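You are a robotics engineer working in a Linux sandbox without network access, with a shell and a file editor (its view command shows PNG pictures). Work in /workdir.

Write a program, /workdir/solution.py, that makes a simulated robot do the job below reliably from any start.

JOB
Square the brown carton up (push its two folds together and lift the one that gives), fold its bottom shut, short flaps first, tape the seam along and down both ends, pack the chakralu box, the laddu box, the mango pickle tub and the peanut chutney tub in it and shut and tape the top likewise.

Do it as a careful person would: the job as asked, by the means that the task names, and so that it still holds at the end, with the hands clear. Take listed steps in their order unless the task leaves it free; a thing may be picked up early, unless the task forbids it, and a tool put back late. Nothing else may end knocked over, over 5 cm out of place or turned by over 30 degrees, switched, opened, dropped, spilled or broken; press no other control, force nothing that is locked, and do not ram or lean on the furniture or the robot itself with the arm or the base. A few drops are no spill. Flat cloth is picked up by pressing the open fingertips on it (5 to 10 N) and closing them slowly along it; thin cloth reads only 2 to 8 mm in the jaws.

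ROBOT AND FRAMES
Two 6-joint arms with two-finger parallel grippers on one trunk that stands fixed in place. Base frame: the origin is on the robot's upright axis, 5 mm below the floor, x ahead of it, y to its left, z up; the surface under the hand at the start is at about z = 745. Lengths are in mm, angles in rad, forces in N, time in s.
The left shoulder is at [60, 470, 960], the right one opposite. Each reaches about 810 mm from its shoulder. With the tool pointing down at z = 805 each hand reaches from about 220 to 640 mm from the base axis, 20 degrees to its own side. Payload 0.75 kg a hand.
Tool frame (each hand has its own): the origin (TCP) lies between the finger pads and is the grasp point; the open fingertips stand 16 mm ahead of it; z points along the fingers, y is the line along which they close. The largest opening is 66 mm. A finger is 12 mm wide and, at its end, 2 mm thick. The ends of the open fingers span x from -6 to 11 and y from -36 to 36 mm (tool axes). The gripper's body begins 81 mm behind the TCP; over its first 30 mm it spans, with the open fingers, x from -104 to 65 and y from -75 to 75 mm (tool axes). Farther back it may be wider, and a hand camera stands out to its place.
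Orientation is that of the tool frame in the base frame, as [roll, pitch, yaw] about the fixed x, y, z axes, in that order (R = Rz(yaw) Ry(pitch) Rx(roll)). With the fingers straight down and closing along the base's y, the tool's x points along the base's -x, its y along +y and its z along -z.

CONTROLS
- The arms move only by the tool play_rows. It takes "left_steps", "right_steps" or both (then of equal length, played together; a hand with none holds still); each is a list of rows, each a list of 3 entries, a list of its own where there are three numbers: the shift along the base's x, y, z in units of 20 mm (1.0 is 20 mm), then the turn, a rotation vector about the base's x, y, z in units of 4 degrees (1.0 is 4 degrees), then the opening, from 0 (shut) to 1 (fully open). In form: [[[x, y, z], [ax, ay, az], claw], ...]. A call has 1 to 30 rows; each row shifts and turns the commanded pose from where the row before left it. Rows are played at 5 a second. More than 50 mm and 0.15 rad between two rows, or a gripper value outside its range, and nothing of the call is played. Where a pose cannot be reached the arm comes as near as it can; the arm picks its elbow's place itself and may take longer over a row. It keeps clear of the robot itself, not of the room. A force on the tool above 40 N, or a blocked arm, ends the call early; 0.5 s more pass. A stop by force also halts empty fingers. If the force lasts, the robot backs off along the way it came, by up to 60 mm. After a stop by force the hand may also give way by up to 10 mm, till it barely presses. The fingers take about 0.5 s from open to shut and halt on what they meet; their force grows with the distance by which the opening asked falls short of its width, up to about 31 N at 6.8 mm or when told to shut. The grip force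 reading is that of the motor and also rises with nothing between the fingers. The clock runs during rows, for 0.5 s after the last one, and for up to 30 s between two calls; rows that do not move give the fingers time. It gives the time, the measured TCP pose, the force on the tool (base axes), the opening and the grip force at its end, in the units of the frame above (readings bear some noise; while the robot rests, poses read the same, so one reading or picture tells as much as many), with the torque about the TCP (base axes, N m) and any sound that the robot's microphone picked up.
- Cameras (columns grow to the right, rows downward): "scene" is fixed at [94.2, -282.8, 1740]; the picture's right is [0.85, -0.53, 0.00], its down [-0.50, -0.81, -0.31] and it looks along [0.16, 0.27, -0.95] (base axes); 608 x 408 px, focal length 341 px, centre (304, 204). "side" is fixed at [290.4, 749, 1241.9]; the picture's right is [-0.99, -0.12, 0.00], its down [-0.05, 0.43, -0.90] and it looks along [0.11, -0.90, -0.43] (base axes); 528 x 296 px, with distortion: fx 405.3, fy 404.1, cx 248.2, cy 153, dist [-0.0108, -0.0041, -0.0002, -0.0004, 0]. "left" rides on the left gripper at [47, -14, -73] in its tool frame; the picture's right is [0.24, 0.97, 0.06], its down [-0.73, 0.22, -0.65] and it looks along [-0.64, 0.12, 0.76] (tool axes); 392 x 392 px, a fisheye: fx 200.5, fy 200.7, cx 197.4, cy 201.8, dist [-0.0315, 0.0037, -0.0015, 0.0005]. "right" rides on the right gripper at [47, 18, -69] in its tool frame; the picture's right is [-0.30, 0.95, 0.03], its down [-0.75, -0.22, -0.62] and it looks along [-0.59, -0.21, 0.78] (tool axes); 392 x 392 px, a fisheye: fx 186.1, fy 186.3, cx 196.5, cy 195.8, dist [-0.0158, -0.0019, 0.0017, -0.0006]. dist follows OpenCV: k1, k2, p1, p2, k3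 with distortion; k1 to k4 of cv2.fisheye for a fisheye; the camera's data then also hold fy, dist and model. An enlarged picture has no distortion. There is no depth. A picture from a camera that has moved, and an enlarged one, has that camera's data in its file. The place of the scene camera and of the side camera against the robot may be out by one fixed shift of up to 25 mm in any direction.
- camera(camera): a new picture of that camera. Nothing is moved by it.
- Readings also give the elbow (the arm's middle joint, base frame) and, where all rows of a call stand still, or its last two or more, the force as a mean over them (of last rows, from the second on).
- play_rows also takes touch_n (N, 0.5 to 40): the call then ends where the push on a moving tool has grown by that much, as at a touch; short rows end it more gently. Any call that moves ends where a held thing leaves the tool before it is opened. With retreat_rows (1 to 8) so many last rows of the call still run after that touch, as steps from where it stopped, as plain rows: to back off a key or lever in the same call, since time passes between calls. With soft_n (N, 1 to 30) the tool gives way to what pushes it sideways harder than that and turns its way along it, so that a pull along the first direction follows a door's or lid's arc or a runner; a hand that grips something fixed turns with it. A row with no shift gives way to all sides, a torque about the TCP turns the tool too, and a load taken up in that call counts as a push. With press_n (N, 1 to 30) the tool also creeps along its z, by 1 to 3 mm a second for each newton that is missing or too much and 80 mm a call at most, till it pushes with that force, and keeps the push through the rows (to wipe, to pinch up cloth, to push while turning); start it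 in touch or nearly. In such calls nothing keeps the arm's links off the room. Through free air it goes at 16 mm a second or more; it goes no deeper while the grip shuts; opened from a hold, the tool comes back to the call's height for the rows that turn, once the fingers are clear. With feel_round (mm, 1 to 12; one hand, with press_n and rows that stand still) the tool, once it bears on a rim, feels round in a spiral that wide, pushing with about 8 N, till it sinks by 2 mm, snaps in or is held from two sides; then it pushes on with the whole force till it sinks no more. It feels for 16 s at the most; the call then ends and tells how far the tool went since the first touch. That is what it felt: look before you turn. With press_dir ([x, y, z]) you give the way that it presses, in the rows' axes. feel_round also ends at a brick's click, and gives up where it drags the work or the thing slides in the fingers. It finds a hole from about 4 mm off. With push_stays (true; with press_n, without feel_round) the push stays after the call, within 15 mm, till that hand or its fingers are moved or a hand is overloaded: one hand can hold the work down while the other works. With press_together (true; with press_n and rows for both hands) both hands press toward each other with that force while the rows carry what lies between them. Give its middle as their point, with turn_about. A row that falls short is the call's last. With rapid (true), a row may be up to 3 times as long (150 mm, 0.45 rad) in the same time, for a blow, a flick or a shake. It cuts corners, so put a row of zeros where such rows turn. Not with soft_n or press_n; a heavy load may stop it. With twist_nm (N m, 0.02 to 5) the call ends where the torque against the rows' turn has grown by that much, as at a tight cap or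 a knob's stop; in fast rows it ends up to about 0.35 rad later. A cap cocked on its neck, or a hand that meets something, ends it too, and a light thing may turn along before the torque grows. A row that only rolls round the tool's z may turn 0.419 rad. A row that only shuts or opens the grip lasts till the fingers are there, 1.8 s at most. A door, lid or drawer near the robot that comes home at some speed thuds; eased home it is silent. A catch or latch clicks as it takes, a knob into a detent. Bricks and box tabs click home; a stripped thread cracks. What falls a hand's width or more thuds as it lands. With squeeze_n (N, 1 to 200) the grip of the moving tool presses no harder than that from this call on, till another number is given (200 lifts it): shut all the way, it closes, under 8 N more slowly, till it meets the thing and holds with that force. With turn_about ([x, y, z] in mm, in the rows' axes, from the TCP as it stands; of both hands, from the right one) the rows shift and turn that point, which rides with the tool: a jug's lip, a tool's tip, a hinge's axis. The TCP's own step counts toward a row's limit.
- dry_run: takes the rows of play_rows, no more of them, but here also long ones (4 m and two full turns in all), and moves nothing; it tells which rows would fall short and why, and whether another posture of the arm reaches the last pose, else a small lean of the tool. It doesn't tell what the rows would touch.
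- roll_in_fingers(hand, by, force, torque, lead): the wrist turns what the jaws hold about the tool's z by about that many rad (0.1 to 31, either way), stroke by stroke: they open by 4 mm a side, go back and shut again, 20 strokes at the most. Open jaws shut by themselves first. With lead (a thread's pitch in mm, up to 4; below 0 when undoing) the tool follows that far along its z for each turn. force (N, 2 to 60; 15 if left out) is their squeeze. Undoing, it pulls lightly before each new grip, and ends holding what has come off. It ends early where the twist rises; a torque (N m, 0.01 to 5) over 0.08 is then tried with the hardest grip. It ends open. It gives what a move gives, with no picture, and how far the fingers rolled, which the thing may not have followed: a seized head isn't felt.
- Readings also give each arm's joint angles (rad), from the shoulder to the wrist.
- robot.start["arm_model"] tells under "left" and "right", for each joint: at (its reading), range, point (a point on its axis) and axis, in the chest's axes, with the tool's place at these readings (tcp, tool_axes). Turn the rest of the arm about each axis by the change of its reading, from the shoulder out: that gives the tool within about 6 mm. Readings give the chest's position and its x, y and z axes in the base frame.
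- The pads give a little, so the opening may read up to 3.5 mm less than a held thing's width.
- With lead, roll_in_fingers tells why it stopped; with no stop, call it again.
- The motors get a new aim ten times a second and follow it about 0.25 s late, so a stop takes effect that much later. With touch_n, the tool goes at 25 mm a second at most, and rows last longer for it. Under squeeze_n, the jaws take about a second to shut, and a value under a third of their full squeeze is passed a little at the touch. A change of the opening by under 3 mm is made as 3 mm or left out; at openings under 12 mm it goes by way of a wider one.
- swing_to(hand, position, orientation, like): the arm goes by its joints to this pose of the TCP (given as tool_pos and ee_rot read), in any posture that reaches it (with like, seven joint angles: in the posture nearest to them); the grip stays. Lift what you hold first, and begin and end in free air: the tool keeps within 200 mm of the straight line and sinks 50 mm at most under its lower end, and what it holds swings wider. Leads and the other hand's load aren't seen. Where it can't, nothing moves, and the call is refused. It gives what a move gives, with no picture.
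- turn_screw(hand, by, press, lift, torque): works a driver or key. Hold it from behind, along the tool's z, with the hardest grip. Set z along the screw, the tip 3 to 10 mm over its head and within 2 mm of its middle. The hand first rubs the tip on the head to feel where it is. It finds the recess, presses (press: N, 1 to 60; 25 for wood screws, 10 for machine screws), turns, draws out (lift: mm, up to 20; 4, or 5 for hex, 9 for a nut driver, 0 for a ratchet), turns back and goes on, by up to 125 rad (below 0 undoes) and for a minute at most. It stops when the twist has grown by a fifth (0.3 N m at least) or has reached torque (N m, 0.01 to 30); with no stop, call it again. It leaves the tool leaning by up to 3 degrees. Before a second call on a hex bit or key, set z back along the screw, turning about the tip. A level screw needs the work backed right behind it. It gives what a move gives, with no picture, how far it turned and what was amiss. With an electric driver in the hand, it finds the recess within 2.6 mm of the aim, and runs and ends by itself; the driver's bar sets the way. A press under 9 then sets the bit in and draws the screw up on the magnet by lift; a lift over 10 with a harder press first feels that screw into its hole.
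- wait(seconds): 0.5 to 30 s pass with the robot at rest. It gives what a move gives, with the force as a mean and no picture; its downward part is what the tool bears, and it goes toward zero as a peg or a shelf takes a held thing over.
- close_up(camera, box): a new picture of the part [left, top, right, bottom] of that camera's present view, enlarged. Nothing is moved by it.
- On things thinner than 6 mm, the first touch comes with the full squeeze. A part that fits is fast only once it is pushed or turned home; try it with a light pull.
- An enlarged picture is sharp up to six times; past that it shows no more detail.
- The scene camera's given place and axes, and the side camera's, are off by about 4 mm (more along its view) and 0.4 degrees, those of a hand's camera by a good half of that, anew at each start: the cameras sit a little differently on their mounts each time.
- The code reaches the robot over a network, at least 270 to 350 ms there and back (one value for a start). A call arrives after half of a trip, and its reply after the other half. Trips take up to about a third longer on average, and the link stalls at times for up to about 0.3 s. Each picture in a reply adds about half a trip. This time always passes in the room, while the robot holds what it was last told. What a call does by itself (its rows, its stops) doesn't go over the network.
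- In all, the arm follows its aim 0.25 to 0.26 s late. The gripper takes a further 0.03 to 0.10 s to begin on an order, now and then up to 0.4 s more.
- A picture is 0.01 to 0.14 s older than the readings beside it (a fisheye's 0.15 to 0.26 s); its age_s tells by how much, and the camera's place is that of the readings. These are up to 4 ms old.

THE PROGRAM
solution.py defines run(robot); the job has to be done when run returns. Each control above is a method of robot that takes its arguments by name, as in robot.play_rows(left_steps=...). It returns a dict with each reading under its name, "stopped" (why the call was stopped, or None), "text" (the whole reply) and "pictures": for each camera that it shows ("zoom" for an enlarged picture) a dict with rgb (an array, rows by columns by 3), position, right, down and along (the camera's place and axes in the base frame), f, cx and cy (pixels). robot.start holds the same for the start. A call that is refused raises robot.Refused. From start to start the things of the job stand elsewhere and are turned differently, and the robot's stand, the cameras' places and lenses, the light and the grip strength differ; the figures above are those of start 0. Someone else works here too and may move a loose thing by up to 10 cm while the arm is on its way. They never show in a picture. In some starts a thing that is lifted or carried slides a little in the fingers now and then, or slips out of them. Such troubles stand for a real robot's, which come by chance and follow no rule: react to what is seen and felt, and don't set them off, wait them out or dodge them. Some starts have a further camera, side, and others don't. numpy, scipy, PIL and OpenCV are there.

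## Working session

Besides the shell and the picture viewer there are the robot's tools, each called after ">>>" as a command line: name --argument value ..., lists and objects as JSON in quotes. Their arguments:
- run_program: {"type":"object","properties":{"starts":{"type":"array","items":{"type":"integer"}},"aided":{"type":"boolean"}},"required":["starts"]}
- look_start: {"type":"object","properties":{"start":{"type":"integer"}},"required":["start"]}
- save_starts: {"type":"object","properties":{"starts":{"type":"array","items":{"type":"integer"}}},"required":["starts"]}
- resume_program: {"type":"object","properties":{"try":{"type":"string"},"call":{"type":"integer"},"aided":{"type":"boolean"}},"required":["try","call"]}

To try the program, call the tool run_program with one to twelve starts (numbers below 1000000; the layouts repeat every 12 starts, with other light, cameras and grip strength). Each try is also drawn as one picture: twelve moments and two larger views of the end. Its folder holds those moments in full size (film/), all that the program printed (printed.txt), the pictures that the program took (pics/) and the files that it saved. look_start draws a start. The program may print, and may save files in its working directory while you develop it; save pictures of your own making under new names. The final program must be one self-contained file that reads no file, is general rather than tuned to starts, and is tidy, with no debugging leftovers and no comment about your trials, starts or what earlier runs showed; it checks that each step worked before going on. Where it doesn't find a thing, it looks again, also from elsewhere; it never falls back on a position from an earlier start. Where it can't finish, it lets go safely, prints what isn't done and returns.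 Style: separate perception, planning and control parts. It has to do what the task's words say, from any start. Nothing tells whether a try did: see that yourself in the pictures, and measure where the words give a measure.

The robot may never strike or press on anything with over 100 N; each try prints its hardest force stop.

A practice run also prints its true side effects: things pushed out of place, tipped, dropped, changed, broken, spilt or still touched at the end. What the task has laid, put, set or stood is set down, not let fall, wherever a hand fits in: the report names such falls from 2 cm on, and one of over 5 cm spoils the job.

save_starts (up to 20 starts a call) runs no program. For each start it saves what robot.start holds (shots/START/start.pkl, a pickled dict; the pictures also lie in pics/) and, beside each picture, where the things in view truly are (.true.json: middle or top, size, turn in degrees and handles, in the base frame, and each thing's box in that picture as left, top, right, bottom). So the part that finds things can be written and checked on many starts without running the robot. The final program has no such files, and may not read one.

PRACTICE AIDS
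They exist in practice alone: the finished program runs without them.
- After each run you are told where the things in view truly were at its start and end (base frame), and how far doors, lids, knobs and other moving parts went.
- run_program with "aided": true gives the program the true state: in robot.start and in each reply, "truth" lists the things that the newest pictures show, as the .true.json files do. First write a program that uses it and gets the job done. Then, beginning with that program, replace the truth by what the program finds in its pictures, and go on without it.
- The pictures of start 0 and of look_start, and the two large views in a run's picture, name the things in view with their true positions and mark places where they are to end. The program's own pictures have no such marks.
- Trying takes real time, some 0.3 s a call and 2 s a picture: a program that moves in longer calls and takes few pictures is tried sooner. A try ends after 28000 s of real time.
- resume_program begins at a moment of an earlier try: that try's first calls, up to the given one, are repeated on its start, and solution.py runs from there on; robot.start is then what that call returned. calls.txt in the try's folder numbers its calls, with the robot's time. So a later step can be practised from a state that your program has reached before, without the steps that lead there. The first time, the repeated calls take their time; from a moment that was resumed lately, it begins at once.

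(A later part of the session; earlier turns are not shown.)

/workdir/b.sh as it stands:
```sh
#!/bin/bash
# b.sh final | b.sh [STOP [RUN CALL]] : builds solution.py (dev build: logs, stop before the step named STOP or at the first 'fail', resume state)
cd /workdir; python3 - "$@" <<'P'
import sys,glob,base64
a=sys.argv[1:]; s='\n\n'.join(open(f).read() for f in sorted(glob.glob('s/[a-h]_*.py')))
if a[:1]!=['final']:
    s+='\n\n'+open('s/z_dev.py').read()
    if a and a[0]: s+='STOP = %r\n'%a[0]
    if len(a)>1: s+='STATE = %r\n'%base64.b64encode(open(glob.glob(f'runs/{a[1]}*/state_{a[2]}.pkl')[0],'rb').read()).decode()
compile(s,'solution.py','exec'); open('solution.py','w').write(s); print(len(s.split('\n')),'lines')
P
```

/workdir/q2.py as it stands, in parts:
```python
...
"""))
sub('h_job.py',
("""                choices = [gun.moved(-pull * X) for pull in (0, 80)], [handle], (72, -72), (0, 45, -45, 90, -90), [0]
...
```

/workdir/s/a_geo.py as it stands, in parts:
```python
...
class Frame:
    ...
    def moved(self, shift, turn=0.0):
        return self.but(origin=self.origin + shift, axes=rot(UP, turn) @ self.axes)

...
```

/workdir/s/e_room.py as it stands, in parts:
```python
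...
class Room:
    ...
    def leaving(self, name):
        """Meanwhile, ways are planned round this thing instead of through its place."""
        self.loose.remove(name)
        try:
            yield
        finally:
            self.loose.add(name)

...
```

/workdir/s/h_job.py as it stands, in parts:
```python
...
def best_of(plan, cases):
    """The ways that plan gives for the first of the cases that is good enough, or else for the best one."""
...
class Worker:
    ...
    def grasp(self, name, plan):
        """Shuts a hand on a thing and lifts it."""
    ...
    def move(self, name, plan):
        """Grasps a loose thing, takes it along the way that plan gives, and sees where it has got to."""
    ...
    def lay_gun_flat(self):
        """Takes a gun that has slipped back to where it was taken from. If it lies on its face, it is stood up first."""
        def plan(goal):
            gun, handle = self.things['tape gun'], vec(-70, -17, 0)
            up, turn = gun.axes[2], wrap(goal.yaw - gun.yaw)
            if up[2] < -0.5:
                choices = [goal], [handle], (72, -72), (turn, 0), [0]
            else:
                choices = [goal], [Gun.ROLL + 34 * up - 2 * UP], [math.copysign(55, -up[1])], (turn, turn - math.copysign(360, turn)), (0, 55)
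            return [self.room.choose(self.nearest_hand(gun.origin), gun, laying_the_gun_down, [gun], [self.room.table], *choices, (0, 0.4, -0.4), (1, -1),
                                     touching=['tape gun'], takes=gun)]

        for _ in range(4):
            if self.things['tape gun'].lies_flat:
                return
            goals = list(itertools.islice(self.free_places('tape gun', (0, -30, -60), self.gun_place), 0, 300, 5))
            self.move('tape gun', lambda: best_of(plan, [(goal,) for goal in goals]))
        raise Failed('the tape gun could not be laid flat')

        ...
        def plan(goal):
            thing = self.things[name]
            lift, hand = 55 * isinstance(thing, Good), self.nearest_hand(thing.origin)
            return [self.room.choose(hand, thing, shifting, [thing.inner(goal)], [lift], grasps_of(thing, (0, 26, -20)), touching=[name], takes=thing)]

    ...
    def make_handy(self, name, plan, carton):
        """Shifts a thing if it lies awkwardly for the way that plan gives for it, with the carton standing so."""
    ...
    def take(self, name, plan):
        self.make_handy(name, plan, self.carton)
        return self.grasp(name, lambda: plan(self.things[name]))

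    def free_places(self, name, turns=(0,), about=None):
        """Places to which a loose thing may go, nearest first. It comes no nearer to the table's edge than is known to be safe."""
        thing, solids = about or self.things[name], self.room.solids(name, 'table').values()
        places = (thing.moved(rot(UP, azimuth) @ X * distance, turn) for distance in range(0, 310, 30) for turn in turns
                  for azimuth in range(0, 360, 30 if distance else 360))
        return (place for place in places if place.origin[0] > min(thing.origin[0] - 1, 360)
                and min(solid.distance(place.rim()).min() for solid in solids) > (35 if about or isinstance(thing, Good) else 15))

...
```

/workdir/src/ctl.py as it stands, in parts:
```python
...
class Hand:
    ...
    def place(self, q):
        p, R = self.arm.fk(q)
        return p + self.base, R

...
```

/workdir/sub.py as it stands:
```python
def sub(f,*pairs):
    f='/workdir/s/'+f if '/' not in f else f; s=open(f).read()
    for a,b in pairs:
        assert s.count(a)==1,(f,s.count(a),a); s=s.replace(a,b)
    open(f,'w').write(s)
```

```bash
cd /workdir && cat s/e_room.py && cat fd2.sh && cat fd2.py && cat fk.py
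```

```text
# ====================================================================== planning

class Way:
    """A stroke as one hand is to make it: named phases of poses that are told in a frame, and the joints' path through them."""

    def __init__(self, hand, frame, phases, loose=()):
        self.hand, self.frame, self.phases, self.loose = hand, frame, phases, loose
        self.path, self.swept, self.gap, self.ease, self.blockers = None, None, 12.0, 0.0, set()

    def poses(self, *phases):
        return [self.frame.outer(pose) for phase in phases or self.phases for pose in self.phases.get(phase, ())]

    def hemmed(self, gaps):
        """Takes note of the least gap to each thing. A loose thing that is in the way can be set aside."""
        self.blockers |= {name for name in self.loose if gaps.get(name, 99) < 3}
        self.gap = min([self.gap] + [gap for name, gap in gaps.items() if name not in self.blockers])

    @property
    def lifts(self):
        return self.poses('lift')[-1].origin[2] > self.poses('reach')[0].origin[2] + 10

    @property
    def possible(self):
        return self.gap > 0 and self.ease > 0

    @property
    def merit(self):
        return min(self.gap, 60 * self.ease) + 0.3 * (self.gap + 30 * self.ease) - 7 * len(self.blockers) - 50 * (not self.possible)


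class Room:
    """What the arms have to keep clear of, and ways round it."""
    MARGIN = 14.0
    STAND = Boxes(block((0, 0, 740), (188, 700, 95)) + block((60, 470, 900), (60, 60, 100)) + block((60, -470, 900), (60, 60, 100)))
    SWEEP = vec(600, 600, 450, 200, 220, 120)

    def __init__(self, hands):
        self.hands, self.things, self.loose = hands, {}, {'tape gun', *GOODS}
        self.table = TABLE + 65  # keeps the arms above the things till these and the table have been found
        self.random = np.random.default_rng(0)

    def solids(self, *without):
        solids = {'stand': self.STAND, 'table': Boxes(block((500, 0, self.table - 300), (900, 1400, 300)))}
        solids.update((name, thing.solid()) for name, thing in self.things.items())
        return {name: solid for name, solid in solids.items() if name not in without}

    @contextlib.contextmanager
    def leaving(self, name):
        """Meanwhile, ways are planned round this thing instead of through its place."""
        self.loose.remove(name)
        try:
            yield
        finally:
            self.loose.add(name)

    @staticmethod
    def gaps(balls, solids):
        """Each solid's distance from a set of balls, or from each of many sets."""
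        return {name: (solid.distance(balls[..., :3]) - balls[..., 3]).min(-1) for name, solid in solids.items()}

    def gauge(self, hand):
        """A function that tells for postures of the arm how far it is from the other arm, from each thing and from its own axis."""
        solids, other = self.solids(), self.hands[hand is self.hands[0]].balls()[0]

        def gaps(postures):
            balls = hand.balls(postures)
            squares = (balls[..., :3] ** 2).sum(-1, keepdims=True) + (other[:, :3] ** 2).sum(-1) - 2 * balls[..., :3] @ other[:, :3].T
            _, wrist, _, waist, _, tool = hand.arm.links(postures)
            columns = [(np.sqrt(np.abs(squares)) - other[:, 3] - balls[..., 3:]).min((1, 2)) - 8, *self.gaps(balls, solids).values(),
                       ((wrist - hand.arm.shoulder) * waist[..., 0]).sum(1) - 60]
            if hand.held:
                columns.append(self.MARGIN + 40 * hand.arm.reserve(postures, hand.held))
            if isinstance(hand.held, Gun):  # it would pivot in the fingers if its axle did not stay level
                columns.append(self.MARGIN + 11 - 100 * np.abs(tool[:, 2] @ hand.held.axes[:, 2]))
            return np.column_stack(columns)

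        return gaps

    @staticmethod
    def paths(hand, poses):
        """Each run of the joints that takes the tool straight from pose to pose, with the jaws' openings along it."""
        stops = poses[:1] + [stop for a, b in zip(poses, poses[1:]) for stop in a.towards(b, a.strides(b, 20, 6))]
        for first in hand.arm.postures(stops[0]):
            path = [first]
            for stop in stops:
                q = hand.solve(stop, path[-1])
                if q is None or np.abs(q - path[-1]).max() > 0.45 or abs(q[4]) < 0.12:
                    break
                path.append(q)
            else:
                yield np.array(path[1:]), np.array([stop.grip for stop in stops])

    def choose(self, hand, frame, stroke, *choices, touching=('carton',), takes=None, sweeps=np.zeros((0, 4))):
        """The best way to make a stroke. Each of the choices lists values for one of its arguments, the preferred ones first.
        The stroke may touch some things, take one of them along, or move one through the balls that it sweeps."""
        best, best_score = None, -np.inf
        solids, others = self.solids(), self.solids('table', *touching)
        for picks in sorted(itertools.product(*map(enumerate, choices)), key=lambda picks: sum(k for k, _ in picks)):
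            cost = 0.4 * sum(k for k, _ in picks)
            if best_score > 15 - cost:
                break
            phases = stroke(*(value for _, value in picks))
            for path, grips in self.paths(hand, Way(hand, frame, phases).poses()):
                way, balls = Way(hand, frame, phases, self.loose), hand.arm.balls(path, hand.width if hand.held else grips[0] * OPENING)
                held = way.poses('reach')[0].inner(takes) if takes else hand.held
                cargo = hand.arm.carried(path[grips == 0], held.balls()) if held else [sweeps]
                way.path, way.swept = path, np.vstack([*balls, *cargo])
                reserve = hand.arm.reserve(path[grips == 0], held) if takes and way.lifts else hand.arm.reserve(path, hand.held)
                way.ease = min(0.35, hand.arm.margin(path), np.abs(path[:, 4]).min(), path[:, 2].min() - 0.6, 0.1 + reserve.min() / 3)
                if isinstance(takes, Gun) and way.lifts:  # a wound-up wrist could only be unwound by a somersault of the gun
                    way.ease = min(way.ease, 2.9 - abs(path[-1, 3] + path[-1, 5]))
                way.hemmed(self.gaps(way.swept, others))
                way.hemmed(self.gaps(balls[0], solids))
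                way.hemmed({} if 'table' in touching else self.gaps(np.vstack(balls), {'table': solids['table']}))
                score = way.merit - cost - 0.3 * np.abs(path[0] - hand.aim).sum()
                if score > best_score:
                    best, best_score = way, score
        if best is None or not best.possible:
            raise NoRoom(f'the {hand.name} hand has no room or reach for {stroke.__name__.replace("_", " ")}')
        return best

    @staticmethod
    def arch(hand, start, goal, rise):
        """The joints' run that takes the tool up, over and down from one posture to the other, and tilts a load no more than need be.
        Where the wrist is straight at the goal, the run ends just short of it."""
        a, b = hand.arm.tool(start), hand.arm.tool(goal)
        twist = wrap(2 * math.degrees(math.atan2(*Rotation.from_matrix(b.axes @ a.axes.T).as_quat()[2:])))
        tilt, (low, high) = rotvec(rot(UP, -twist) @ b.axes @ a.axes.T), sorted([a.origin[2], b.origin[2]])
        for turn in (twist, twist - math.copysign(360, twist)):
            poses = [a] + [Frame(np.minimum(a.origin + (b.origin - a.origin) * t + UP * rise, (np.inf, np.inf, max(high, low + rise))),
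                                 rot(UP, turn * t) @ from_rotvec(tilt * t) @ a.axes) for t in np.linspace(0, 1, 13)] + [b]
            run = [start]
            for stop in (stop for near, far in zip(poses, poses[1:]) for stop in near.towards(far, near.strides(far, 15, 3))):
                q = hand.solve(stop, run[-1])
                if q is None or abs(q[4]) < 0.04 or np.abs(q - run[-1]).max() > 0.6:
                    break
                run.append(q)
            miss = run[-1] - goal
            if np.abs(miss if goal[4] else [*miss[:3], miss[4], miss[3] + miss[5]]).max() < 0.12:
                return run
        return []

    def ferries(self, hand, goal):
        """Runs of the joints that take a load to the goal, the lowest first.
        The gun may go by a posture that has its axle level and the wrist straight, which can swing over there."""
        hubs = []
        if isinstance(hand.held, Gun):
            x, _, z = hand.held.axes[:, 2]
            hubs = [np.r_[np.radians([waist, lean, 90 + slope - lean, 0, 0]), sign * math.acos(min(1.0, abs(z * sin(slope) / (x * cos(slope)))))]
                    for slope, lean in ((33, 3), (30, 8), (24, 8)) for waist in (0, 14, -14) for sign in (1, -1)]
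        for rise in range(0, 300, 25):
            yield self.arch(hand, hand.aim, goal, rise)
            halves = [(self.arch(hand, hand.aim, hub, rise), self.arch(hand, goal, hub, rise % 75)) for hub in hubs]
            yield from sorted((there + back[::-1] for there, back in halves if there and back), key=len)

    def route(self, hand, goal):
        """The corners of a free way through the joints' space, from the present aim to the goal."""
        gaps, ends = self.gauge(hand), np.array([hand.aim, goal])
        tight = gaps(ends)[:, None] - 1.0

        def free(*corners):
            postures = np.vstack([np.linspace(a, b, 2 + int(np.linalg.norm((b - a) * self.SWEEP) / 15))[1:] for a, b in zip(corners, corners[1:])])
            away = np.linalg.norm((postures - ends[:, None]) * self.SWEEP, axis=2, keepdims=True)
            needed = np.minimum((tight + 0.1 * away).min(0), self.MARGIN)
            return all((gaps(postures[k::4]) >= needed[k::4]).all() for k in range(min(4, len(postures))))

        def grow(tree, target):
            branch = min(tree, key=lambda branch: np.linalg.norm((branch[-1] - target) * self.SWEEP))
            share = next((share for share in (1.0, 0.4, 0.15) if free(branch[-1], branch[-1] + (target - branch[-1]) * share)), 0)
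            if share:
                tree.append(branch + [branch[-1] + (target - branch[-1]) * share])
            return share == 1.0

        def shortened(path):
            corners = path[:1]
            while len(path) > 1:
                path = path[next((k for k in range(len(path) - 1, 1, -1) if free(path[0], path[k])), 1):]
                corners.append(path[0])
            return corners

        for run in itertools.chain(self.ferries(hand, goal) if hand.held else (), [[hand.aim]]):
            if run and free(*run, goal):
                return run[1:] + [goal]
        widening = np.minimum(1 + np.arange(150) / 25, 2.5)[:, None, None]
        low = np.maximum(ends.min(0) - widening * vec(0.5, 0.8, 0.6, 0.5, 0.6, 0.4), np.r_[-2.0, -0.9, 0.5, Arm.LOW[3:] + 0.12])
        high = np.minimum(ends.max(0) + widening * vec(0.3, 0.1, 0.6, 0.5, 0.6, 0.4), np.r_[2.0, 1.1, 2.6, Arm.HIGH[3:] - 0.12])
        trees, batches = [[[end]] for end in ends], self.random.uniform(low, high, (150, 40, 6))
        for target in (posture for batch in batches for posture in batch[gaps(batch).min(1) > self.MARGIN]):
            if all([grow(tree, target) for tree in trees]):
                path = shortened(trees[0][-1] + trees[1][-1][-2::-1])
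                for _ in range(2):
                    path = shortened([a + (b - a) * k / 4 for a, b in zip(path, path[1:]) for k in range(4)] + path[-1:])[::-1]
                return path[1:]
        raise Failed(f'there is no free way for the {hand.name} arm')

    def escape(self, hand):
        """Postures along the best straight way out, for a hand that has stopped near or on something."""
        gaps, tool, ways = self.gauge(hand), hand.goal, []
        for direction in (-tool.axes[:, 2], UP, UP - tool.axes[:, 2], X, -X, Y, -Y):
            stops = (hand.solve(tool.moved(unit(direction) * distance), hand.aim) for distance in range(10, 200, 10))
            path = [hand.aim, *itertools.takewhile(lambda q: q is not None, stops)]
            short = np.maximum(self.MARGIN - gaps(np.array(path)).min(1), 0)
            ways.append((short[:short.argmin()].sum() + 20 * short.min(), path[:short.argmin() + 1]))
        return min(ways, key=lambda way: way[0])[1]

    def viewpoints(self, hand, target, count, azimuths=range(0, 360, 45), slopes=(50, 75), distances=(240, 310)):
        """Postures, as unlike as may be, from which the hand's camera looks at the target."""
        found = []
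        for azimuth, slope, distance, roll in itertools.product(azimuths, slopes, distances, range(0, 360, 40)):
            sight = rot(UP, azimuth) @ vec(cos(slope), 0, -sin(slope))
            camera = Frame(target - sight * distance, tool_axes(sight, UP) @ rot(UP, roll))
            found += [q for q in hand.arm.postures(camera.outer(hand.calibration.mount.inner(BASE)))
                      if hand.arm.margin(q) > 0.25 and abs(q[4]) > 0.35 and abs(q[3]) < 1.9 and q[2] > 0.8]
        found = np.reshape(found, (-1, 6))
        found = found[self.gauge(hand)(found).min(1) > 25]
        picked = sorted(found, key=lambda q: np.abs(q - hand.aim).sum())[:1]
        while 0 < len(picked) < min(count, len(found)):
            picked.append(found[np.linalg.norm((found[:, None] - picked) * vec(2, 2, 2, 1, 1, 0.6), axis=2).min(1).argmax()])
        tour = picked[:1]
        while len(picked) > 1:
            tour.append(picked.pop(1 + np.abs(np.array(picked[1:]) - tour[-1]).sum(1).argmin()))
        return tour
#!/bin/bash
(timeout 560 python3 fd2.py $@ 0 1 2 3 4 5 > /tmp/a.txt 2>&1 & timeout 560 python3 fd2.py $@ 6 7 8 9 10 11 > /tmp/b.txt 2>&1; wait); cat /tmp/a.txt /tmp/b.txt | cut -c1-200 | sed 's/np.float64//g' | head -50
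# fd2.py END SEED COUNT LAYOUT..: stand-in; the gun slips and lands at random; does the job recover?
from fk import *
end,seed,count=sys.argv[1],int(sys.argv[2]),int(sys.argv[3])
for i in [int(a) for a in sys.argv[4:] if a.isdigit()]:
    r,job=setup(i); rng=np.random.default_rng(seed*100+i)
    while job.todo[0][0]!='tape the '+end: assert job.attempt(*job.todo[0]); job.todo.pop(0)
    lt=job.lay_tape
    def slip(): r.w['right']=0; job.right.width=0; raise Failed('slip')
    job.lay_tape=slip
    try: job.tape()
    except Failed: job.withdraw()
    job.lay_tape=lt; S=dict(job.things); place=job.gun_place; mv=job.move; M=[]
    def move(n,p):
        mv(n,p); b=job.things[n]; M.append('%s(%d %d %d)'%(n[:4],*b.origin[:2],b.yaw))
    job.move=move
    for k in range(count):
        while True:
            rest=rng.choice([1,1,1,1,2,3,0]); g=place.but(origin=vec(rng.uniform(430,640),rng.uniform(-620,-280),0),axes=rot(UP,rng.uniform(-180,180))@Gun.RESTS[rest]).rested(job.room.table)
            if min(t.solid().distance(g.rim()).min() for n,t in S.items() if n!='tape gun')>3: break
        job.things.clear(); job.things.update(S); job.things['tape gun']=g; job.gun_place=place; M.clear(); t0=time.time(); err=''; job.load=job.right.held=None; job.outcomes=[]
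        for h in job.rig.hands: h.aim=h.joints=Rig.PARKED; h.told=r.told[h.name]=h.nominal.tool(h.aim); r.done(0)
        try:
            st='flat'; job.lay_gun_flat(); st='tape'; job.tape()
            if end=='top': st='tidy'; job.tidy()
        except Failed as e: err=st+' '+str(e).replace('the right hand has no room or reach for','NR')
        if err or V: print(i,'rest',rest,g.origin[:2].round().astype(int),round(g.yaw),*M,'%.0fs'%(time.time()-t0),err[:100],flush=True)
# kinematic stand-in for the whole job: python3 fk.py [-v] LAYOUT...
from nl import *
V='-v' in sys.argv
_hem=Way.hemmed; SEEN=[]
def hem(w,g):
    _hem(w,g); w.why=getattr(w,'why',{})|{k.split()[0]:round(float(x)) for k,x in g.items() if x<8}; SEEN.append(w); del SEEN[:-300]
Way.hemmed=hem
_ch=Room.choose
def ch(room,*a,**k):
    SEEN.clear()
    try: return _ch(room,*a,**k)
    except Failed as e: raise NoRoom(str(e)+str([(w.why,round(w.ease,2)) for w in sorted(SEEN,key=lambda w:-w.gap)[:1]]))
Room.choose=ch
_br=Hand.braced; Hand.braced=lambda h,p,n:_br(h,p,n) if h.held else p
class Fake:
    class Refused(Exception): pass
    def __init__(s,i):
        s.start=pickle.load(open(f'/workdir/shots/{i}/start.pkl','rb')); s.r={k:v for k,v in s.start.items() if k!='pictures'}|dict(stopped=None,text=''); s.n=0; s.t=0
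    def bind(s,job): s.job=job; s.h={h.name:h for h in job.rig.hands}; s.told={n:h.told for n,h in s.h.items()}; s.w={}
    def put(s,h,near=None):
        H=s.h[h]; old=np.delete(s.r[h+'_joint angles'],2); q=H.nominal.posture(s.told[h],old if near is None else near)
        if q is None or H.arm.margin(q)<0: print('   OUT OF REACH',h,s.told[h].origin); return
        s.r[h+'_joint angles']=np.insert(q,2,0)
    def done(s,t):
        for h,H in s.h.items():
            if np.abs(np.delete(s.r[h+'_joint angles'],2)-H.aim).max()>0.2: print('   POSTURE',h)
            T=H.nominal.tool(H.aim); s.r.update({h+'_tool_pos':T.origin,h+'_ee_rot':Rotation.from_matrix(T.axes).as_euler('xyz'),h+'_joint angles':np.insert(H.aim,2,0)})
        s.n+=1; s.t+=t+0.35; return dict(s.r,heard='rip '*5)
    def play_rows(s,**kw):
        for h in s.h:
            for d,w,g in kw.get(h+'_steps',[]):
                n=len(kw[h+'_steps']); assert n<=30 and np.linalg.norm(d)<=2.5 and np.linalg.norm(w)*4<=8.59
                s.told[h]=Frame(s.told[h].origin+np.array(d)*20,from_rotvec(np.radians(w)*4)@s.told[h].axes); s.put(h)
                if g>0: s.w[h]=0
                elif 'squeeze_n' in kw: s.w[h]=21 if kw['squeeze_n']>100 else 53
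                s.r[h+'_gripper_width']=max(66*g,s.w.get(h,0))
        return s.done(n/5+0.5)
    def swing_to(s,hand,position,orientation,like):
        s.told[hand]=Frame(position,Rotation.from_euler('xyz',orientation).as_matrix()); s.put(hand,np.delete(like,2)); return s.done(2)
    def wait(s,seconds): return s.done(seconds)
def world(i):
    T=truths(i); c=flat_truth(T); table=c.solid().lowest(); W={'carton':c}
    ex=json.load(open('/workdir/extra.json')).get(str(i),{}); T=ex|T
    for n,g in {'tape gun':Gun(BASE.origin,BASE.axes),**GOODS}.items():
        t=T[n.replace('tape','red tape')]; W[n]=g.moved(t['centre'],t['yaw']).rested(table)
    t=T['carton leaflet']; l=Leaflet(t['centre'],rot(UP,t['yaw'])); W['leaflet']=l.moved(-l.axes[:,1]*81).rested(table)
    return W,table
def setup(i):
    r=Fake(i); job=Job(r); r.bind(job); W,table=world(i); E=job.eyes
    def find(name,*g):
        if name=='carton' and job.todo[0][0].startswith('find'): g=[W[name]]
        job.things[name]=g[0]; return True
    def locate(name,tries,reach,span,**k): job.things[name]=W[name] if reach>200 else tries[0][1]; return True
    E.find=find; E.locate=locate; E.overhead=E.around=E.from_hand=lambda *a:None; E.moved_things=lambda:[]; E.flap_angles=lambda *f:[80]*len(f); E.taped=lambda *a:True; E.held_gun=lambda h:h.held
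    import nl; nl.calibrate=lambda c,s,shots:((c,np.zeros(6),list(shots)),np.ones((1,2)))
    job.rig.feel=lambda steps:job.rig.trace({h:[h.goal.moved(4.5*s)] for h,s in steps.items()},20)
    job.TRIES=1
    return r,job
def short(n): return n.split()[0]
if __name__=='__main__':
  for i in [int(a) for a in sys.argv[1:] if a.isdigit()]:
    r,job=setup(i); t0=time.time(); print('== layout',i); ap=job.approach; sa=job.shift; bad=[]
    def approach(plan):
        t=time.time(); ways=ap(plan); m=min(w.merit for w in ways)
        if V or m<9 or time.time()-t>15: print('  ',job.todo[0][0],list(ways[0].phases)[1:3],*['%s %s ease %.2f'%(w.hand.name[0],w.why or '',w.ease) for w in ways],job.carton.origin[:2].round(),round(job.carton.yaw),job.carton.roll,'%.0fs'%(time.time()-t))
        return ways
    def shift(n,g):
        a=job.things[n]; sa(n,g); print('   shifted',n,a.origin[:2].round(),job.things[n].origin[:2].round(),round(job.things[n].yaw-a.yaw),'for',job.todo[0][0])
    job.approach=approach; job.shift=shift
    while job.todo and job.attempt(*job.todo[0]): job.todo.pop(0)
    print('FAILED' if job.todo else '','   calls',r.n,'robot time %.0f'%r.t,'cpu %.0f'%(time.time()-t0))
```

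```bash
cd /workdir && cat > /tmp/e1.py <<'E'
import sys; sys.path.insert(0,'/workdir')
from sub import sub
sub('h_job.py',
("""            if self.things['tape gun'].lies_flat:
                return
            goals = list(itertools.islice(self.free_places('tape gun', (0, -30, -60), self.gun_place), 0, 300, 5))
            self.move('tape gun', lambda: best_of(plan, [(goal,) for goal in goals]))
""","""            fallen, place = self.things['tape gun'], self.gun_place
            if fallen.lies_flat:
                return
            nearby = place.moved((fallen.origin - place.origin) * (1, 1, 0), fallen.yaw - place.yaw)
            goals = [(goal,) for about, turns in ((place, (0, -30, -60)), (nearby, (0, -45, 45)))
                     for goal in itertools.islice(self.free_places('tape gun', turns, about), 0, 300, 7)]
            self.move('tape gun', lambda: best_of(plan, goals))
"""),
('''        """Takes a gun that has slipped back to where it was taken from. If it lies on its face, it is stood up first."""''',
 '''        """Takes a gun that has slipped back to where it was taken from, if it can. If it lies on its face, it is stood up first."""'''))
E
python3 /tmp/e1.py; cat s/g_control.py; cat s/z_dev.py | head -150
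```

```text
# ======================================================================= control

class Hand:
    """One arm with its gripper: what is read of it, what it aims at, and the pose that the robot was last told."""
    FRICTION = np.radians([0.17, 0.48, 0.42, 0.16, 0.29, 0.18])
    FRICTION_PER_NM = np.radians([0.0, 0.093, 0.0, 0.1, 0.0, 0.0])
    SAG_PER_NM = np.radians([0.0, 0.175, 0.125, 0.52, 0.25, 0.9])
    GIVE_PER_NM = np.radians([0.45, 0.55, 0.42, 1.7, 0.9, 3.0])

    def __init__(self, name, side, start):
        self.name, self.side, self.nominal = name, side, Arm(side)
        self.read(start)
        camera = View(start['pictures'][name])
        self.calibration = Calibration(side, self.reading.inner(Frame(camera.origin, camera.axes)))
        self.aim, self.grip, self.held, self.weight = self.joints, min(1.0, self.width / OPENING), None, 0.0
        self.told, self.slack, self.bias = self.reading, np.zeros(6), np.zeros(6)

    def read(self, reply):
        self.reading = Frame(reply[self.name + '_tool_pos'], Rotation.from_euler('xyz', reply[self.name + '_ee_rot']).as_matrix())
        self.width, self.force = reply[self.name + '_gripper_width'], vec(*reply[self.name + '_ft_force'])
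        coarse = np.delete(reply[self.name + '_joint angles'], 2)
        fine = self.nominal.posture(self.reading, coarse)
        self.joints = fine if fine is not None and np.abs(fine - coarse).max() < 0.01 else coarse

    @property
    def arm(self):
        return self.calibration.arm

    @property
    def tool(self):
        return self.arm.tool(self.joints)

    @property
    def goal(self):
        tool = self.arm.tool(self.aim)
        return Pose(tool.origin, tool.axes, self.grip)

    @property
    def has_lost_hold(self):
        return not self.held.fills(self.width)

    def balls(self, postures=None):
        postures = self.joints if postures is None else postures
        return self.arm.balls(postures, self.width, self.held.balls()) if self.held else self.arm.balls(postures, self.grip * OPENING)

    def solve(self, pose, near):
        q = self.arm.posture(pose, near)
        return None if q is None or self.arm.margin(q) < 0.03 else q

    def reach(self, pose, near):
        q = self.solve(pose, near)
        if q is None:
            raise Failed(f'a pose is out of reach of the {self.name} hand')
        return q

    def braced(self, pose, near):
        """The pose to aim at, so that the soft arm stands at the given one while its push acts."""
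        q = pose.push and self.solve(pose, near)
        if q is None:
            return pose
        tool = self.arm.tool(q - self.GIVE_PER_NM * self.arm.torques(q, pose.point(pose.push[0]), pose.axes @ pose.push[1]))
        return Pose(tool.origin, tool.axes, pose.grip)

    def command(self, q):
        """Aims at a posture. What the robot is to be told makes up for the joints' sag and friction."""
        self.slack = np.clip(self.slack + (q - self.aim) / math.radians(0.12), -1, 1)
        self.aim, own = q, self.arm.own_torques(q)
        load = self.arm.torques(q, self.goal.point(self.held.point(self.held.MASS)), -UP * self.weight) if self.held else 0.0
        friction = self.FRICTION + self.FRICTION_PER_NM * np.abs(own + load)
        self.told = self.nominal.tool(q + friction * self.slack - self.SAG_PER_NM * own - self.GIVE_PER_NM * load - self.bias)


class Rig:
    """Moves the two arms."""
    PARKED = np.radians([-30, -50, 140, 0, 80, 0])
    ROWS, BENT = 30, 0.05

    def __init__(self, robot):
        self.robot, self.heard = robot, ''
        self.hands = [Hand('left', 1, robot.start), Hand('right', -1, robot.start)]
        self.room = Room(self.hands)

    def call(self, control, moving, **arguments):
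        """Makes one call and takes its readings. Fails if the moving hands were stopped."""
        try:
            reply = getattr(self.robot, control)(**arguments)
        except self.robot.Refused as refusal:
            reply = dict(self.robot.wait(seconds=0.5), stopped=str(refusal))
        self.heard += reply.get('heard') or ''
        for hand in self.hands:
            hand.read(reply)
        if reply['stopped'] or 'out of reach' in reply['text'] or any(np.abs(hand.joints - hand.aim).max() > 0.6 for hand in moving):
            for hand in moving:
                hand.told, hand.aim = hand.reading, hand.joints
            raise Failed(reply['stopped'] or 'an arm did not get where it was sent')

    def wait(self, seconds=0.5):
        self.call('wait', [], seconds=seconds)

    def play(self, paths, **options):
        """Plays a list of (posture, grip) for each hand, five a second."""
        count, rows = max(map(len, paths.values())), {hand: [] for hand in paths}
        size = math.ceil(count / math.ceil(count / (self.ROWS - 4)))
        for k in range(count):
            before = {hand: hand.told for hand in paths}
            for hand, path in paths.items():
                q, hand.grip = path[min(k, len(path) - 1)]
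                hand.command(q)
            parts = max(before[hand].strides(hand.told, 48, 8.3) for hand in paths)
            for hand in paths:
                shift, turn = hand.told.origin - before[hand].origin, np.degrees(rotvec(hand.told.axes @ before[hand].axes.T))
                rows[hand] += [[(shift / 20 / parts).tolist(), (turn / 4 / parts).tolist(), float(hand.grip)]] * parts
            if len(rows[hand]) >= size or k == count - 1:
                self.call('play_rows', paths, **{hand.name + '_steps': rows[hand] for hand in paths}, **options)
                rows = {hand: [] for hand in paths}

    def trace(self, poses, speed, turn=30):
        """Takes each hand straight through its list of poses, all in step, at up to so many mm and degrees a second."""
        paths, last = {hand: [(hand.aim, hand.grip)] for hand in poses}, {hand: hand.goal for hand in poses}
        for k in range(max(map(len, poses.values()))):
            ends = {hand: hand.braced(own[min(k, len(own) - 1)], paths[hand][-1][0]) for hand, own in poses.items()}
            strides = max(last[hand].strides(end, speed / 5, turn / 5) for hand, end in ends.items())
            for hand, path in paths.items():
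                for pose in last[hand].towards(ends[hand], strides):
                    path.append((hand.reach(pose, path[-1][0]), pose.grip))
            last = ends
        self.play({hand: path[1:] for hand, path in paths.items()})

    def perform(self, ways, phase, speed, turn=30):
        self.trace({way.hand: way.poses(phase) for way in ways if phase in way.phases}, speed, turn)

    def arrive(self, ways, phase, speed, within):
        """Performs a phase in free air, and again with a corrected aim till the tools end within so many mm of their poses."""
        starts = {way: way.hand.goal for way in ways}
        self.perform(ways, phase, speed)
        for _ in range(2):
            ways = [way for way in ways if math.dist(way.hand.tool.origin, way.hand.goal.origin) > within]
            for way in ways:
                way.hand.bias = way.hand.bias + np.clip(way.hand.joints - way.hand.aim, -0.03, 0.03)
            if ways:
                self.trace({way.hand: [starts[way]] * 2 + way.poses(phase) for way in ways}, speed)

    def feel(self, steps):
        """Moves each hand on by its step, again and again, till something holds it back."""
        def lag_and_push(hand):
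            return np.array([hand.goal.origin - hand.tool.origin, -hand.force]) @ unit(steps[hand])

        free = {hand: lag_and_push(hand) for hand in steps}
        for _ in range(15):
            for hand in free:  # aimed directly, since over such short steps the joints' friction does not change sides
                hand.aim = hand.reach(hand.goal.moved(steps[hand]), hand.aim)
            self.play({hand: [(hand.aim, hand.grip)] for hand in free})
            free = {hand: free[hand] for hand in free if (lag_and_push(hand) < free[hand] + (4.5, 11)).all()}
            if not free:
                break

    def jaws(self, hand, grip, **options):
        self.play({hand: [(hand.aim, grip)] * 3}, **options)

    def swing(self, hand, q):
        """Goes by the joints, as is needed to pass a straight wrist. It also sets the robot's own commanded pose anew."""
        hand.command(q)
        position, orientation = hand.told.origin.tolist(), Rotation.from_matrix(hand.told.axes).as_euler('xyz').tolist()
        self.call('swing_to', [hand], hand=hand.name, position=position, orientation=orientation, like=np.insert(q, 2, 0).tolist())

    def travel(self, hand, goal, grip=None):
        """Takes one arm to a posture by a free way. Its jaws are set while it is parked."""
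        if grip not in (None, hand.grip):
            self.park(hand)
            hand.grip = grip
        if np.abs(hand.aim - goal).max() < 1e-6:
            return
        hand.bias, corners, path = np.zeros(6), np.array([hand.aim] + self.room.route(hand, goal)), []
        for leg in [corners] if hand.held else map(np.array, zip(corners, corners[1:])):
            marks = np.r_[0, np.degrees(np.abs(np.diff(leg, axis=0)) * vec(1.8, 1.8, 1.4, 1, 1, 1)).max(1).cumsum()]
            strides = math.ceil(marks[-1] / (4 if hand.held else 6))
            shares = np.cumsum([0.3, 0.65] + [1] * strides + [0.65, 0.3] if hand.held else [1] * strides + [0.5])
            path += list(np.transpose([np.interp(shares / shares[-1] * marks[-1], marks, joint) for joint in leg.T]))
        rows = []
        for q in path:
            if q[4] * (rows[-1][0] if rows else hand.aim)[4] < 0:
                before, after = (np.r_[q[:4], math.copysign(self.BENT, side * q[4]), q[5]] for side in (-1, 1))
                self.play({hand: rows + [(before, hand.grip)]})
                self.swing(hand, after)
                rows = []
            rows.append((np.r_[q[:4], math.copysign(max(abs(q[4]), self.BENT), q[4]), q[5]], hand.grip))
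        self.play({hand: rows})

    def park(self, *hands):
        """Takes the arms out of the scene camera's view."""
        for hand in hands or sorted(self.hands, key=lambda hand: -hand.tool.origin[2]):
            self.travel(hand, self.PARKED)

    def back_off(self, hand):
        self.play({hand: [(q, hand.grip) for q in self.room.escape(hand)]})
        self.swing(hand, hand.aim)
import pickle as _pk, io as _io, time as _time, traceback as _tb, base64 as _b64, types as _ty
np.set_printoptions(precision=1, suppress=True, linewidth=200)
_LOG = open('log.txt', 'w'); STATE = None; STOP = None; D = {}
def log(*a):
    print('#%d' % D['spy'].n, *a, file=_LOG); _LOG.flush()
PANELS = [f'{s} bottom flap' for s in ('front', 'right', 'back', 'left')] + ['brown carton', 'right wall', 'back wall', 'left wall'] + [f'{s} top flap' for s in ('front', 'right', 'back', 'left')]
class Spy:
    def __init__(self, robot):
        self._r = robot; self.start = robot.start; self.Refused = robot.Refused; self.n = 0; self.T = {}; self.last = robot.start
        self.f = open('calls.pkl', 'wb'); self.dump('start', {}, robot.start)
    def dump(self, name, kw, r):
        d = {k: v for k, v in r.items() if k != 'pictures'}
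        d['pictures'] = {c: {a: b for a, b in p.items() if a != 'rgb'} for c, p in r.get('pictures', {}).items()}
        _pk.dump((self.n, name, kw, d), self.f); self.f.flush()
        if r.get('truth'): self.T = {t['name'].replace('brown carton ', ''): t for t in r['truth']}
        if 't' in r: self.last = r
    def __getattr__(self, name):
        fn = getattr(self._r, name)
        def call(**kw):
            self.n += 1
            try: r = fn(**kw)
            except self.Refused as e: log('REFUSED', name, e); raise
            self.dump(name, kw, r)
            extra = [l for l in r['text'].split('\n') if not l.startswith(('left_', 'right_', 'chest', 't:', 'taken', 'stops so far')) and 'joints allow' not in l and 'of its own' not in l]
            if extra: log(name, ' | '.join(extra))
            return r
        return call
def true_thing(name, like):
    T = D['spy'].T
    if name == 'carton':
        S = ('front', 'right', 'back', 'left'); sk = [T[k]['now'] for k in ('left wall', 'right wall') if k in T] + [180 - T[k]['now'] for k in ('back wall',) if k in T]
        k = [i for i, n in enumerate(PANELS) if n in T]
        if not sk or len(k) < 4: return None
        c = Carton((0, 0, 0), np.eye(3), sk[0]); c.flaps = np.array([[T.get(f'{s} {e} flap', {}).get('now', -1) for s in S] for e in ('bottom', 'top')], float)
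        P = c.shape().centres[k]; Q = np.array([T[PANELS[i]]['centre'] for i in k], float)
        F = Rotation.align_vectors(Q - Q.mean(0), P - P.mean(0))[0].as_matrix(); c = c.but(origin=Q.mean(0) - F @ P.mean(0), axes=F)
        t = c if F[:, 2] @ like.axes[:, 2] > -0.3 else c.flipped()
    else:
        t = T.get(name.replace('tape gun', 'red tape gun'))
        if t is None: return None
        t = Frame(t['centre'], rot(UP, t['yaw'])).but(tilt=t.get('tilt', 0))
    return t.moved(*D.get('conv', (0, 0)))
def tell(name, c):
    t = true_thing(name, c); out = [name.split()[0], c.origin, '%.1f' % c.yaw]
    if name == 'carton': out += ['roll', c.roll, 'skew %.0f' % c.skew]
    if t is not None:
        out += ['| err', c.origin - t.origin, '%.1f' % wrap(c.yaw - t.yaw, c.period or 1e-9)]
        out += ['roll', t.roll, 'tip %.0f' % math.degrees(math.asin(t.axes[2, 0])), 'skew %.0f' % t.skew, t.flaps.round().astype(int).tolist()] if name == 'carton' else ['tilt', t.tilt]
    return out
def hook(cls, name):
    def deco(fn):
        old = getattr(cls, name); new = lambda *a, **k: fn(old, *a, **k); new.__name__ = name; setattr(cls, name, new)
    return deco
_fit = fit
def fit(*a, **k):
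    r = _fit(*a, **k); D.setdefault('fits', []).append(r[1].sum(0).tolist()); D['x'] = r[0]; return r
@hook(Eyes, 'locate')
def _(old, e, name, tries, reach, span, **k):
    D['fits'] = []; ok = old(e, name, tries, reach, span, **k); best = max(D['fits'], key=lambda f: f[0] / (f[1] + 10), default=None)
    log('  see', *(tell(name, e.room.things[name]) if ok else [name, 'NOT FOUND']), best, 'r%d' % reach); return ok
for _n in ('flap_angles', 'moved_things', 'taped'):
    @hook(Eyes, _n)
    def _(old, e, *a):
        r = old(e, *a)
        if r != []: log('  ', old.__name__, r)
        return r
def true_gun(guess):
    g = D['spy'].T['red tape gun']; gc = np.array(g['centre']); h = np.array(g['handles'][0])
    def res(x):
        A = from_rotvec(x) @ guess
        cands = [math.degrees(math.atan2(A[1, k], A[0, k])) for k in (0, 1)]
        yaw = min(((c - g['yaw'] + 90) % 180 - 90 for c in cands), key=abs) if abs(A[2, 0]) > 0.7 else (cands[0] - g['yaw'] + 90) % 180 - 90
        return np.r_[gc + A @ vec(-93.7, -17.7, 0) - h, 0.02 * yaw, np.degrees(np.arccos(A[2, 2])) - g.get('tilt', 0), 3 * x]
    return Gun(gc, from_rotvec(least_squares(res, np.zeros(3)).x) @ guess).moved(*D.get('conv', (0, 0)))
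@hook(Eyes, 'held_gun')
def _(old, e, hand):
    D['fits'] = []
    try: r = old(e, hand)
    finally: log('  held gun', D['x'], D['fits'])
    g = hand.tool.outer(r)
    if 'red tape gun' in D['spy'].T: log('    roller err', (g.point(Gun.ROLLER) - true_gun(g.axes).point(Gun.ROLLER)) @ e.room.things['carton'].axes)
    return r
@hook(Way, 'hemmed')
def _(old, w, g):
    old(w, g); w.why = getattr(w, 'why', {}) | {k.split()[0]: round(float(x)) for k, x in g.items() if x < 8}
@hook(Worker, 'approach')
def _(old, job, plan):
    ways = old(job, plan); log(' at', list(ways[0].phases)[1:4], *['%s %s %.2f' % (w.hand.name[0], w.why or '', w.ease) for w in ways]); return ways
@hook(Rig, 'perform')
def _(old, rig, ways, phase, *a):
    try: old(rig, ways, phase, *a)
    finally:
        out = []
        for w in ways:
            h = w.hand
            if phase not in w.phases: continue
            out += [h.name[0], (h.tool.origin - w.poses(phase)[-1].origin) @ w.frame.axes, 'F%.0f w%.0f' % (np.linalg.norm(D['spy'].last[h.name + '_ft_force']), h.width)]
            if isinstance(h.held, Gun) and 'cut' in w.phases and 'red tape gun' in D['spy'].T: out += ['roller', w.frame.local(true_gun(h.tool.outer(h.held).axes).point(Gun.ROLLER))]
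        c = rig.room.things.get('carton'); t = c and true_thing('carton', c)
        if t is not None and 'reach' not in ways[0].phases: out += ['| c', t.origin.round(), '%.0f' % t.yaw, t.roll, 'tip %.0f' % math.degrees(math.asin(t.axes[2, 0])), 'sk %.0f' % t.skew, t.flaps[0].round().astype(int).tolist()]
        log('    ', phase, *out)
@hook(Rig, 'feel')
def _(old, rig, steps):
    a = {h: h.tool.origin for h in steps}; old(rig, steps)
    log('     feel', *['%s %s F%.0f' % (h.name[0], h.tool.origin - a[h], np.linalg.norm(D['spy'].last[h.name + '_ft_force'])) for h in steps])
class _P(_pk.Pickler):
    def persistent_id(self, o):
        if isinstance(o, Spy): return 'robot'
        if isinstance(o, (type, _ty.FunctionType)) and globals().get(o.__name__) is o: return o.__name__
class _U(_pk.Unpickler):
    def persistent_load(self, k): return D['spy'] if k == 'robot' else globals()[k]
class Enough(Exception): pass
_print = print
def print(*a, **k):
    if k: return _print(*a, **k)
    log('!!', *a)
    if not a[0].startswith('Trying'): _print(a[0][:45])
@hook(Job, 'attempt')
def _(old, job, title, *a):
    n = D['spy'].n; log('==', title, 't', D['spy'].last.get('t'), 'wall %.0f cpu %.0f' % (_time.time() - D['t0'], _time.process_time()))
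    with open('state_%d.pkl' % n, 'wb') as f: _P(f).dump((job, n, D.get('conv')))
    if STOP and STOP in title: raise Enough()
    ok = old(job, title, *a)
    if 'calibrate' in title and ok:
        log('  ', D['fits'][-1], D['x'][4:], 'table %.1f' % job.room.table); t = true_thing('carton', job.carton)
        if t is not None: D['conv'] = job.carton.origin - t.origin, job.carton.yaw - t.yaw; log('  conv', *D['conv'])
    return ok
@hook(Job, 'recover')
def _(old, job):
    if STOP == 'fail': raise Enough()
    old(job)
def run(robot):
    D['spy'] = spy = Spy(robot); D['t0'] = _time.time()
    if STATE:
        job, spy.n, conv = _U(_io.BytesIO(_b64.b64decode(STATE))).load()
        if conv is not None: D['conv'] = conv
    else: job = Job(spy)
    try: job.do()
    except Enough: pass
    except Exception: log(_tb.format_exc()); raise
    log('== end t', spy.last.get('t'), 'wall %.0f' % (_time.time() - D['t0']))
```

```bash
cd /workdir && cat > /tmp/e1.py <<'E'
import sys; sys.path.insert(0,'/workdir')
from sub import sub
sub('e_room.py',
('''    def leaving(self, name):
        """Meanwhile, ways are planned round this thing instead of through its place."""
        self.loose.remove(name)
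        try:
            yield
        finally:
            self.loose.add(name)
''','''    def leaving(self, *names):
        """Meanwhile, ways are planned round these things instead of through their places."""
        loose, self.loose = self.loose, self.loose - set(names)
        try:
            yield
        finally:
            self.loose = loose
'''))
sub('h_job.py',
('''        self.make_handy(name, plan, self.carton)
        return self.grasp(name, lambda: plan(self.things[name]))
''','''        """Grasps a thing. If what is in the way cannot be set aside, the thing is first drawn away from it."""
        self.make_handy(name, plan, self.carton)
        with contextlib.suppress(NoRoom):
            return self.grasp(name, lambda: plan(self.things[name]))
        with self.room.leaving(*self.room.loose):
            self.make_handy(name, plan, self.carton)
            return self.grasp(name, lambda: plan(self.things[name]))
'''))
E
python3 /tmp/e1.py; ./b.sh ''; (timeout 560 python3 fk.py 0 1 2 3 4 5 > /tmp/a.txt 2>&1 & timeout 560 python3 fk.py 6 7 8 9 10 11 > /tmp/b.txt 2>&1; wait); cat /tmp/a.txt /tmp/b.txt | cut -c1-170 | head -70
```

```text
2106 lines
== layout 0
   shifted peanut chutney tub [ 361. -332.] [ 391. -384.] 0 for square the carton up
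   shifted laddu box [318. 220.] [348. 272.] 0 for turn the carton over
    calls 584 robot time 1930 cpu 10
== layout 1
   shifted laddu box [387. 285.] [361. 300.] 0 for square the carton up
   shifted tape gun [ 700. -401.] [ 700. -401.] 15 for tape the bottom
   shifted peanut chutney tub [ 375. -293.] [ 375. -443.] 0 for tape the bottom
    calls 592 robot time 1943 cpu 13
== layout 2
   shifted chakralu box [386. 256.] [431. 334.] 0 for square the carton up
    calls 549 robot time 1868 cpu 7
== layout 3
   shifted laddu box [ 302. -395.] [ 302. -485.] 0 for square the carton up
   shifted laddu box [ 302. -485.] [ 302. -485.] 15 for pack the laddu box
   pack the peanut chutney tub ['over', 'reach'] l {'carton': 4} ease 0.12 [407.  80.] -86 0 0s
    calls 612 robot time 2018 cpu 8
== layout 4
   shifted chakralu box [255. 243.] [345. 399.] 0 for square the carton up
   shifted tape gun [ 542. -364.] [ 557. -390.] 30 for tape the bottom
   shifted tape gun [ 557. -390.] [ 542. -364.] -30 for put the tape gun back
    calls 599 robot time 1978 cpu 51
== layout 5
   shifted chakralu box [428. 282.] [428. 372.] 0 for square the carton up
   shifted tape gun [ 726. -307.] [ 700. -292.] -30 for tape the bottom
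   tape the bottom ['over', 'reach'] r {'carton': 4} ease 0.35 [ 421. -110.] -58 0 3s
   shifted mango pickle tub [ 372. -268.] [ 372. -388.] 0 for tape the bottom
   shifted peanut chutney tub [ 465. -295.] [ 465. -385.] 0 for tape the bottom
   shifted chakralu box [428. 372.] [428. 372.] 15 for pack the chakralu box
   shifted tape gun [ 700. -292.] [ 726. -307.] 30 for put the tape gun back
    calls 645 robot time 2075 cpu 26
== layout 6
   shifted chakralu box [493. 277.] [538. 355.] 0 for square the carton up
   shifted tape gun [ 550. -310.] [ 670. -310.] 0 for square the carton up
   shifted mango pickle tub [ 349. -254.] [ 499. -514.] 0 for square the carton up
   shifted tape gun [ 670. -310.] [ 550. -310.] 0 for put the tape gun back
    calls 629 robot time 2040 cpu 10
== layout 7
   shifted chakralu box [352. 273.] [397. 351.] 0 for square the carton up
    calls 566 robot time 1931 cpu 8
== layout 8
   shifted peanut chutney tub [ 447. -258.] [ 447. -378.] 0 for square the carton up
   shifted tape gun [ 678. -332.] [ 678. -392.] 15 for tape the bottom
   shifted tape gun [ 678. -392.] [ 678. -332.] -15 for put the tape gun back
    calls 590 robot time 1948 cpu 51
== layout 9
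   shifted chakralu box [312. 256.] [372. 360.] 0 for square the carton up
   shifted tape gun [ 560. -366.] [ 605. -444.] 0 for tape the bottom
   shifted tape gun [ 605. -444.] [ 560. -366.] 0 for put the tape gun back
    calls 588 robot time 1971 cpu 49
== layout 10
   shifted peanut chutney tub [ 430. -307.] [ 534. -367.] 0 for square the carton up
   shifted chakralu box [413. 253.] [413. 313.] 0 for turn the carton over
    calls 562 robot time 1878 cpu 9
== layout 11
   shifted mango pickle tub [ 531. -264.] [ 609. -309.] 0 for square the carton up
   shifted tape gun [ 482. -432.] [ 482. -432.] -15 for tape the bottom
   shifted tape gun [ 482. -432.] [ 512. -432.] 0 for tape the top
   shifted tape gun [ 512. -432.] [ 482. -432.] 15 for put the tape gun back
    calls 625 robot time 2008 cpu 18
```

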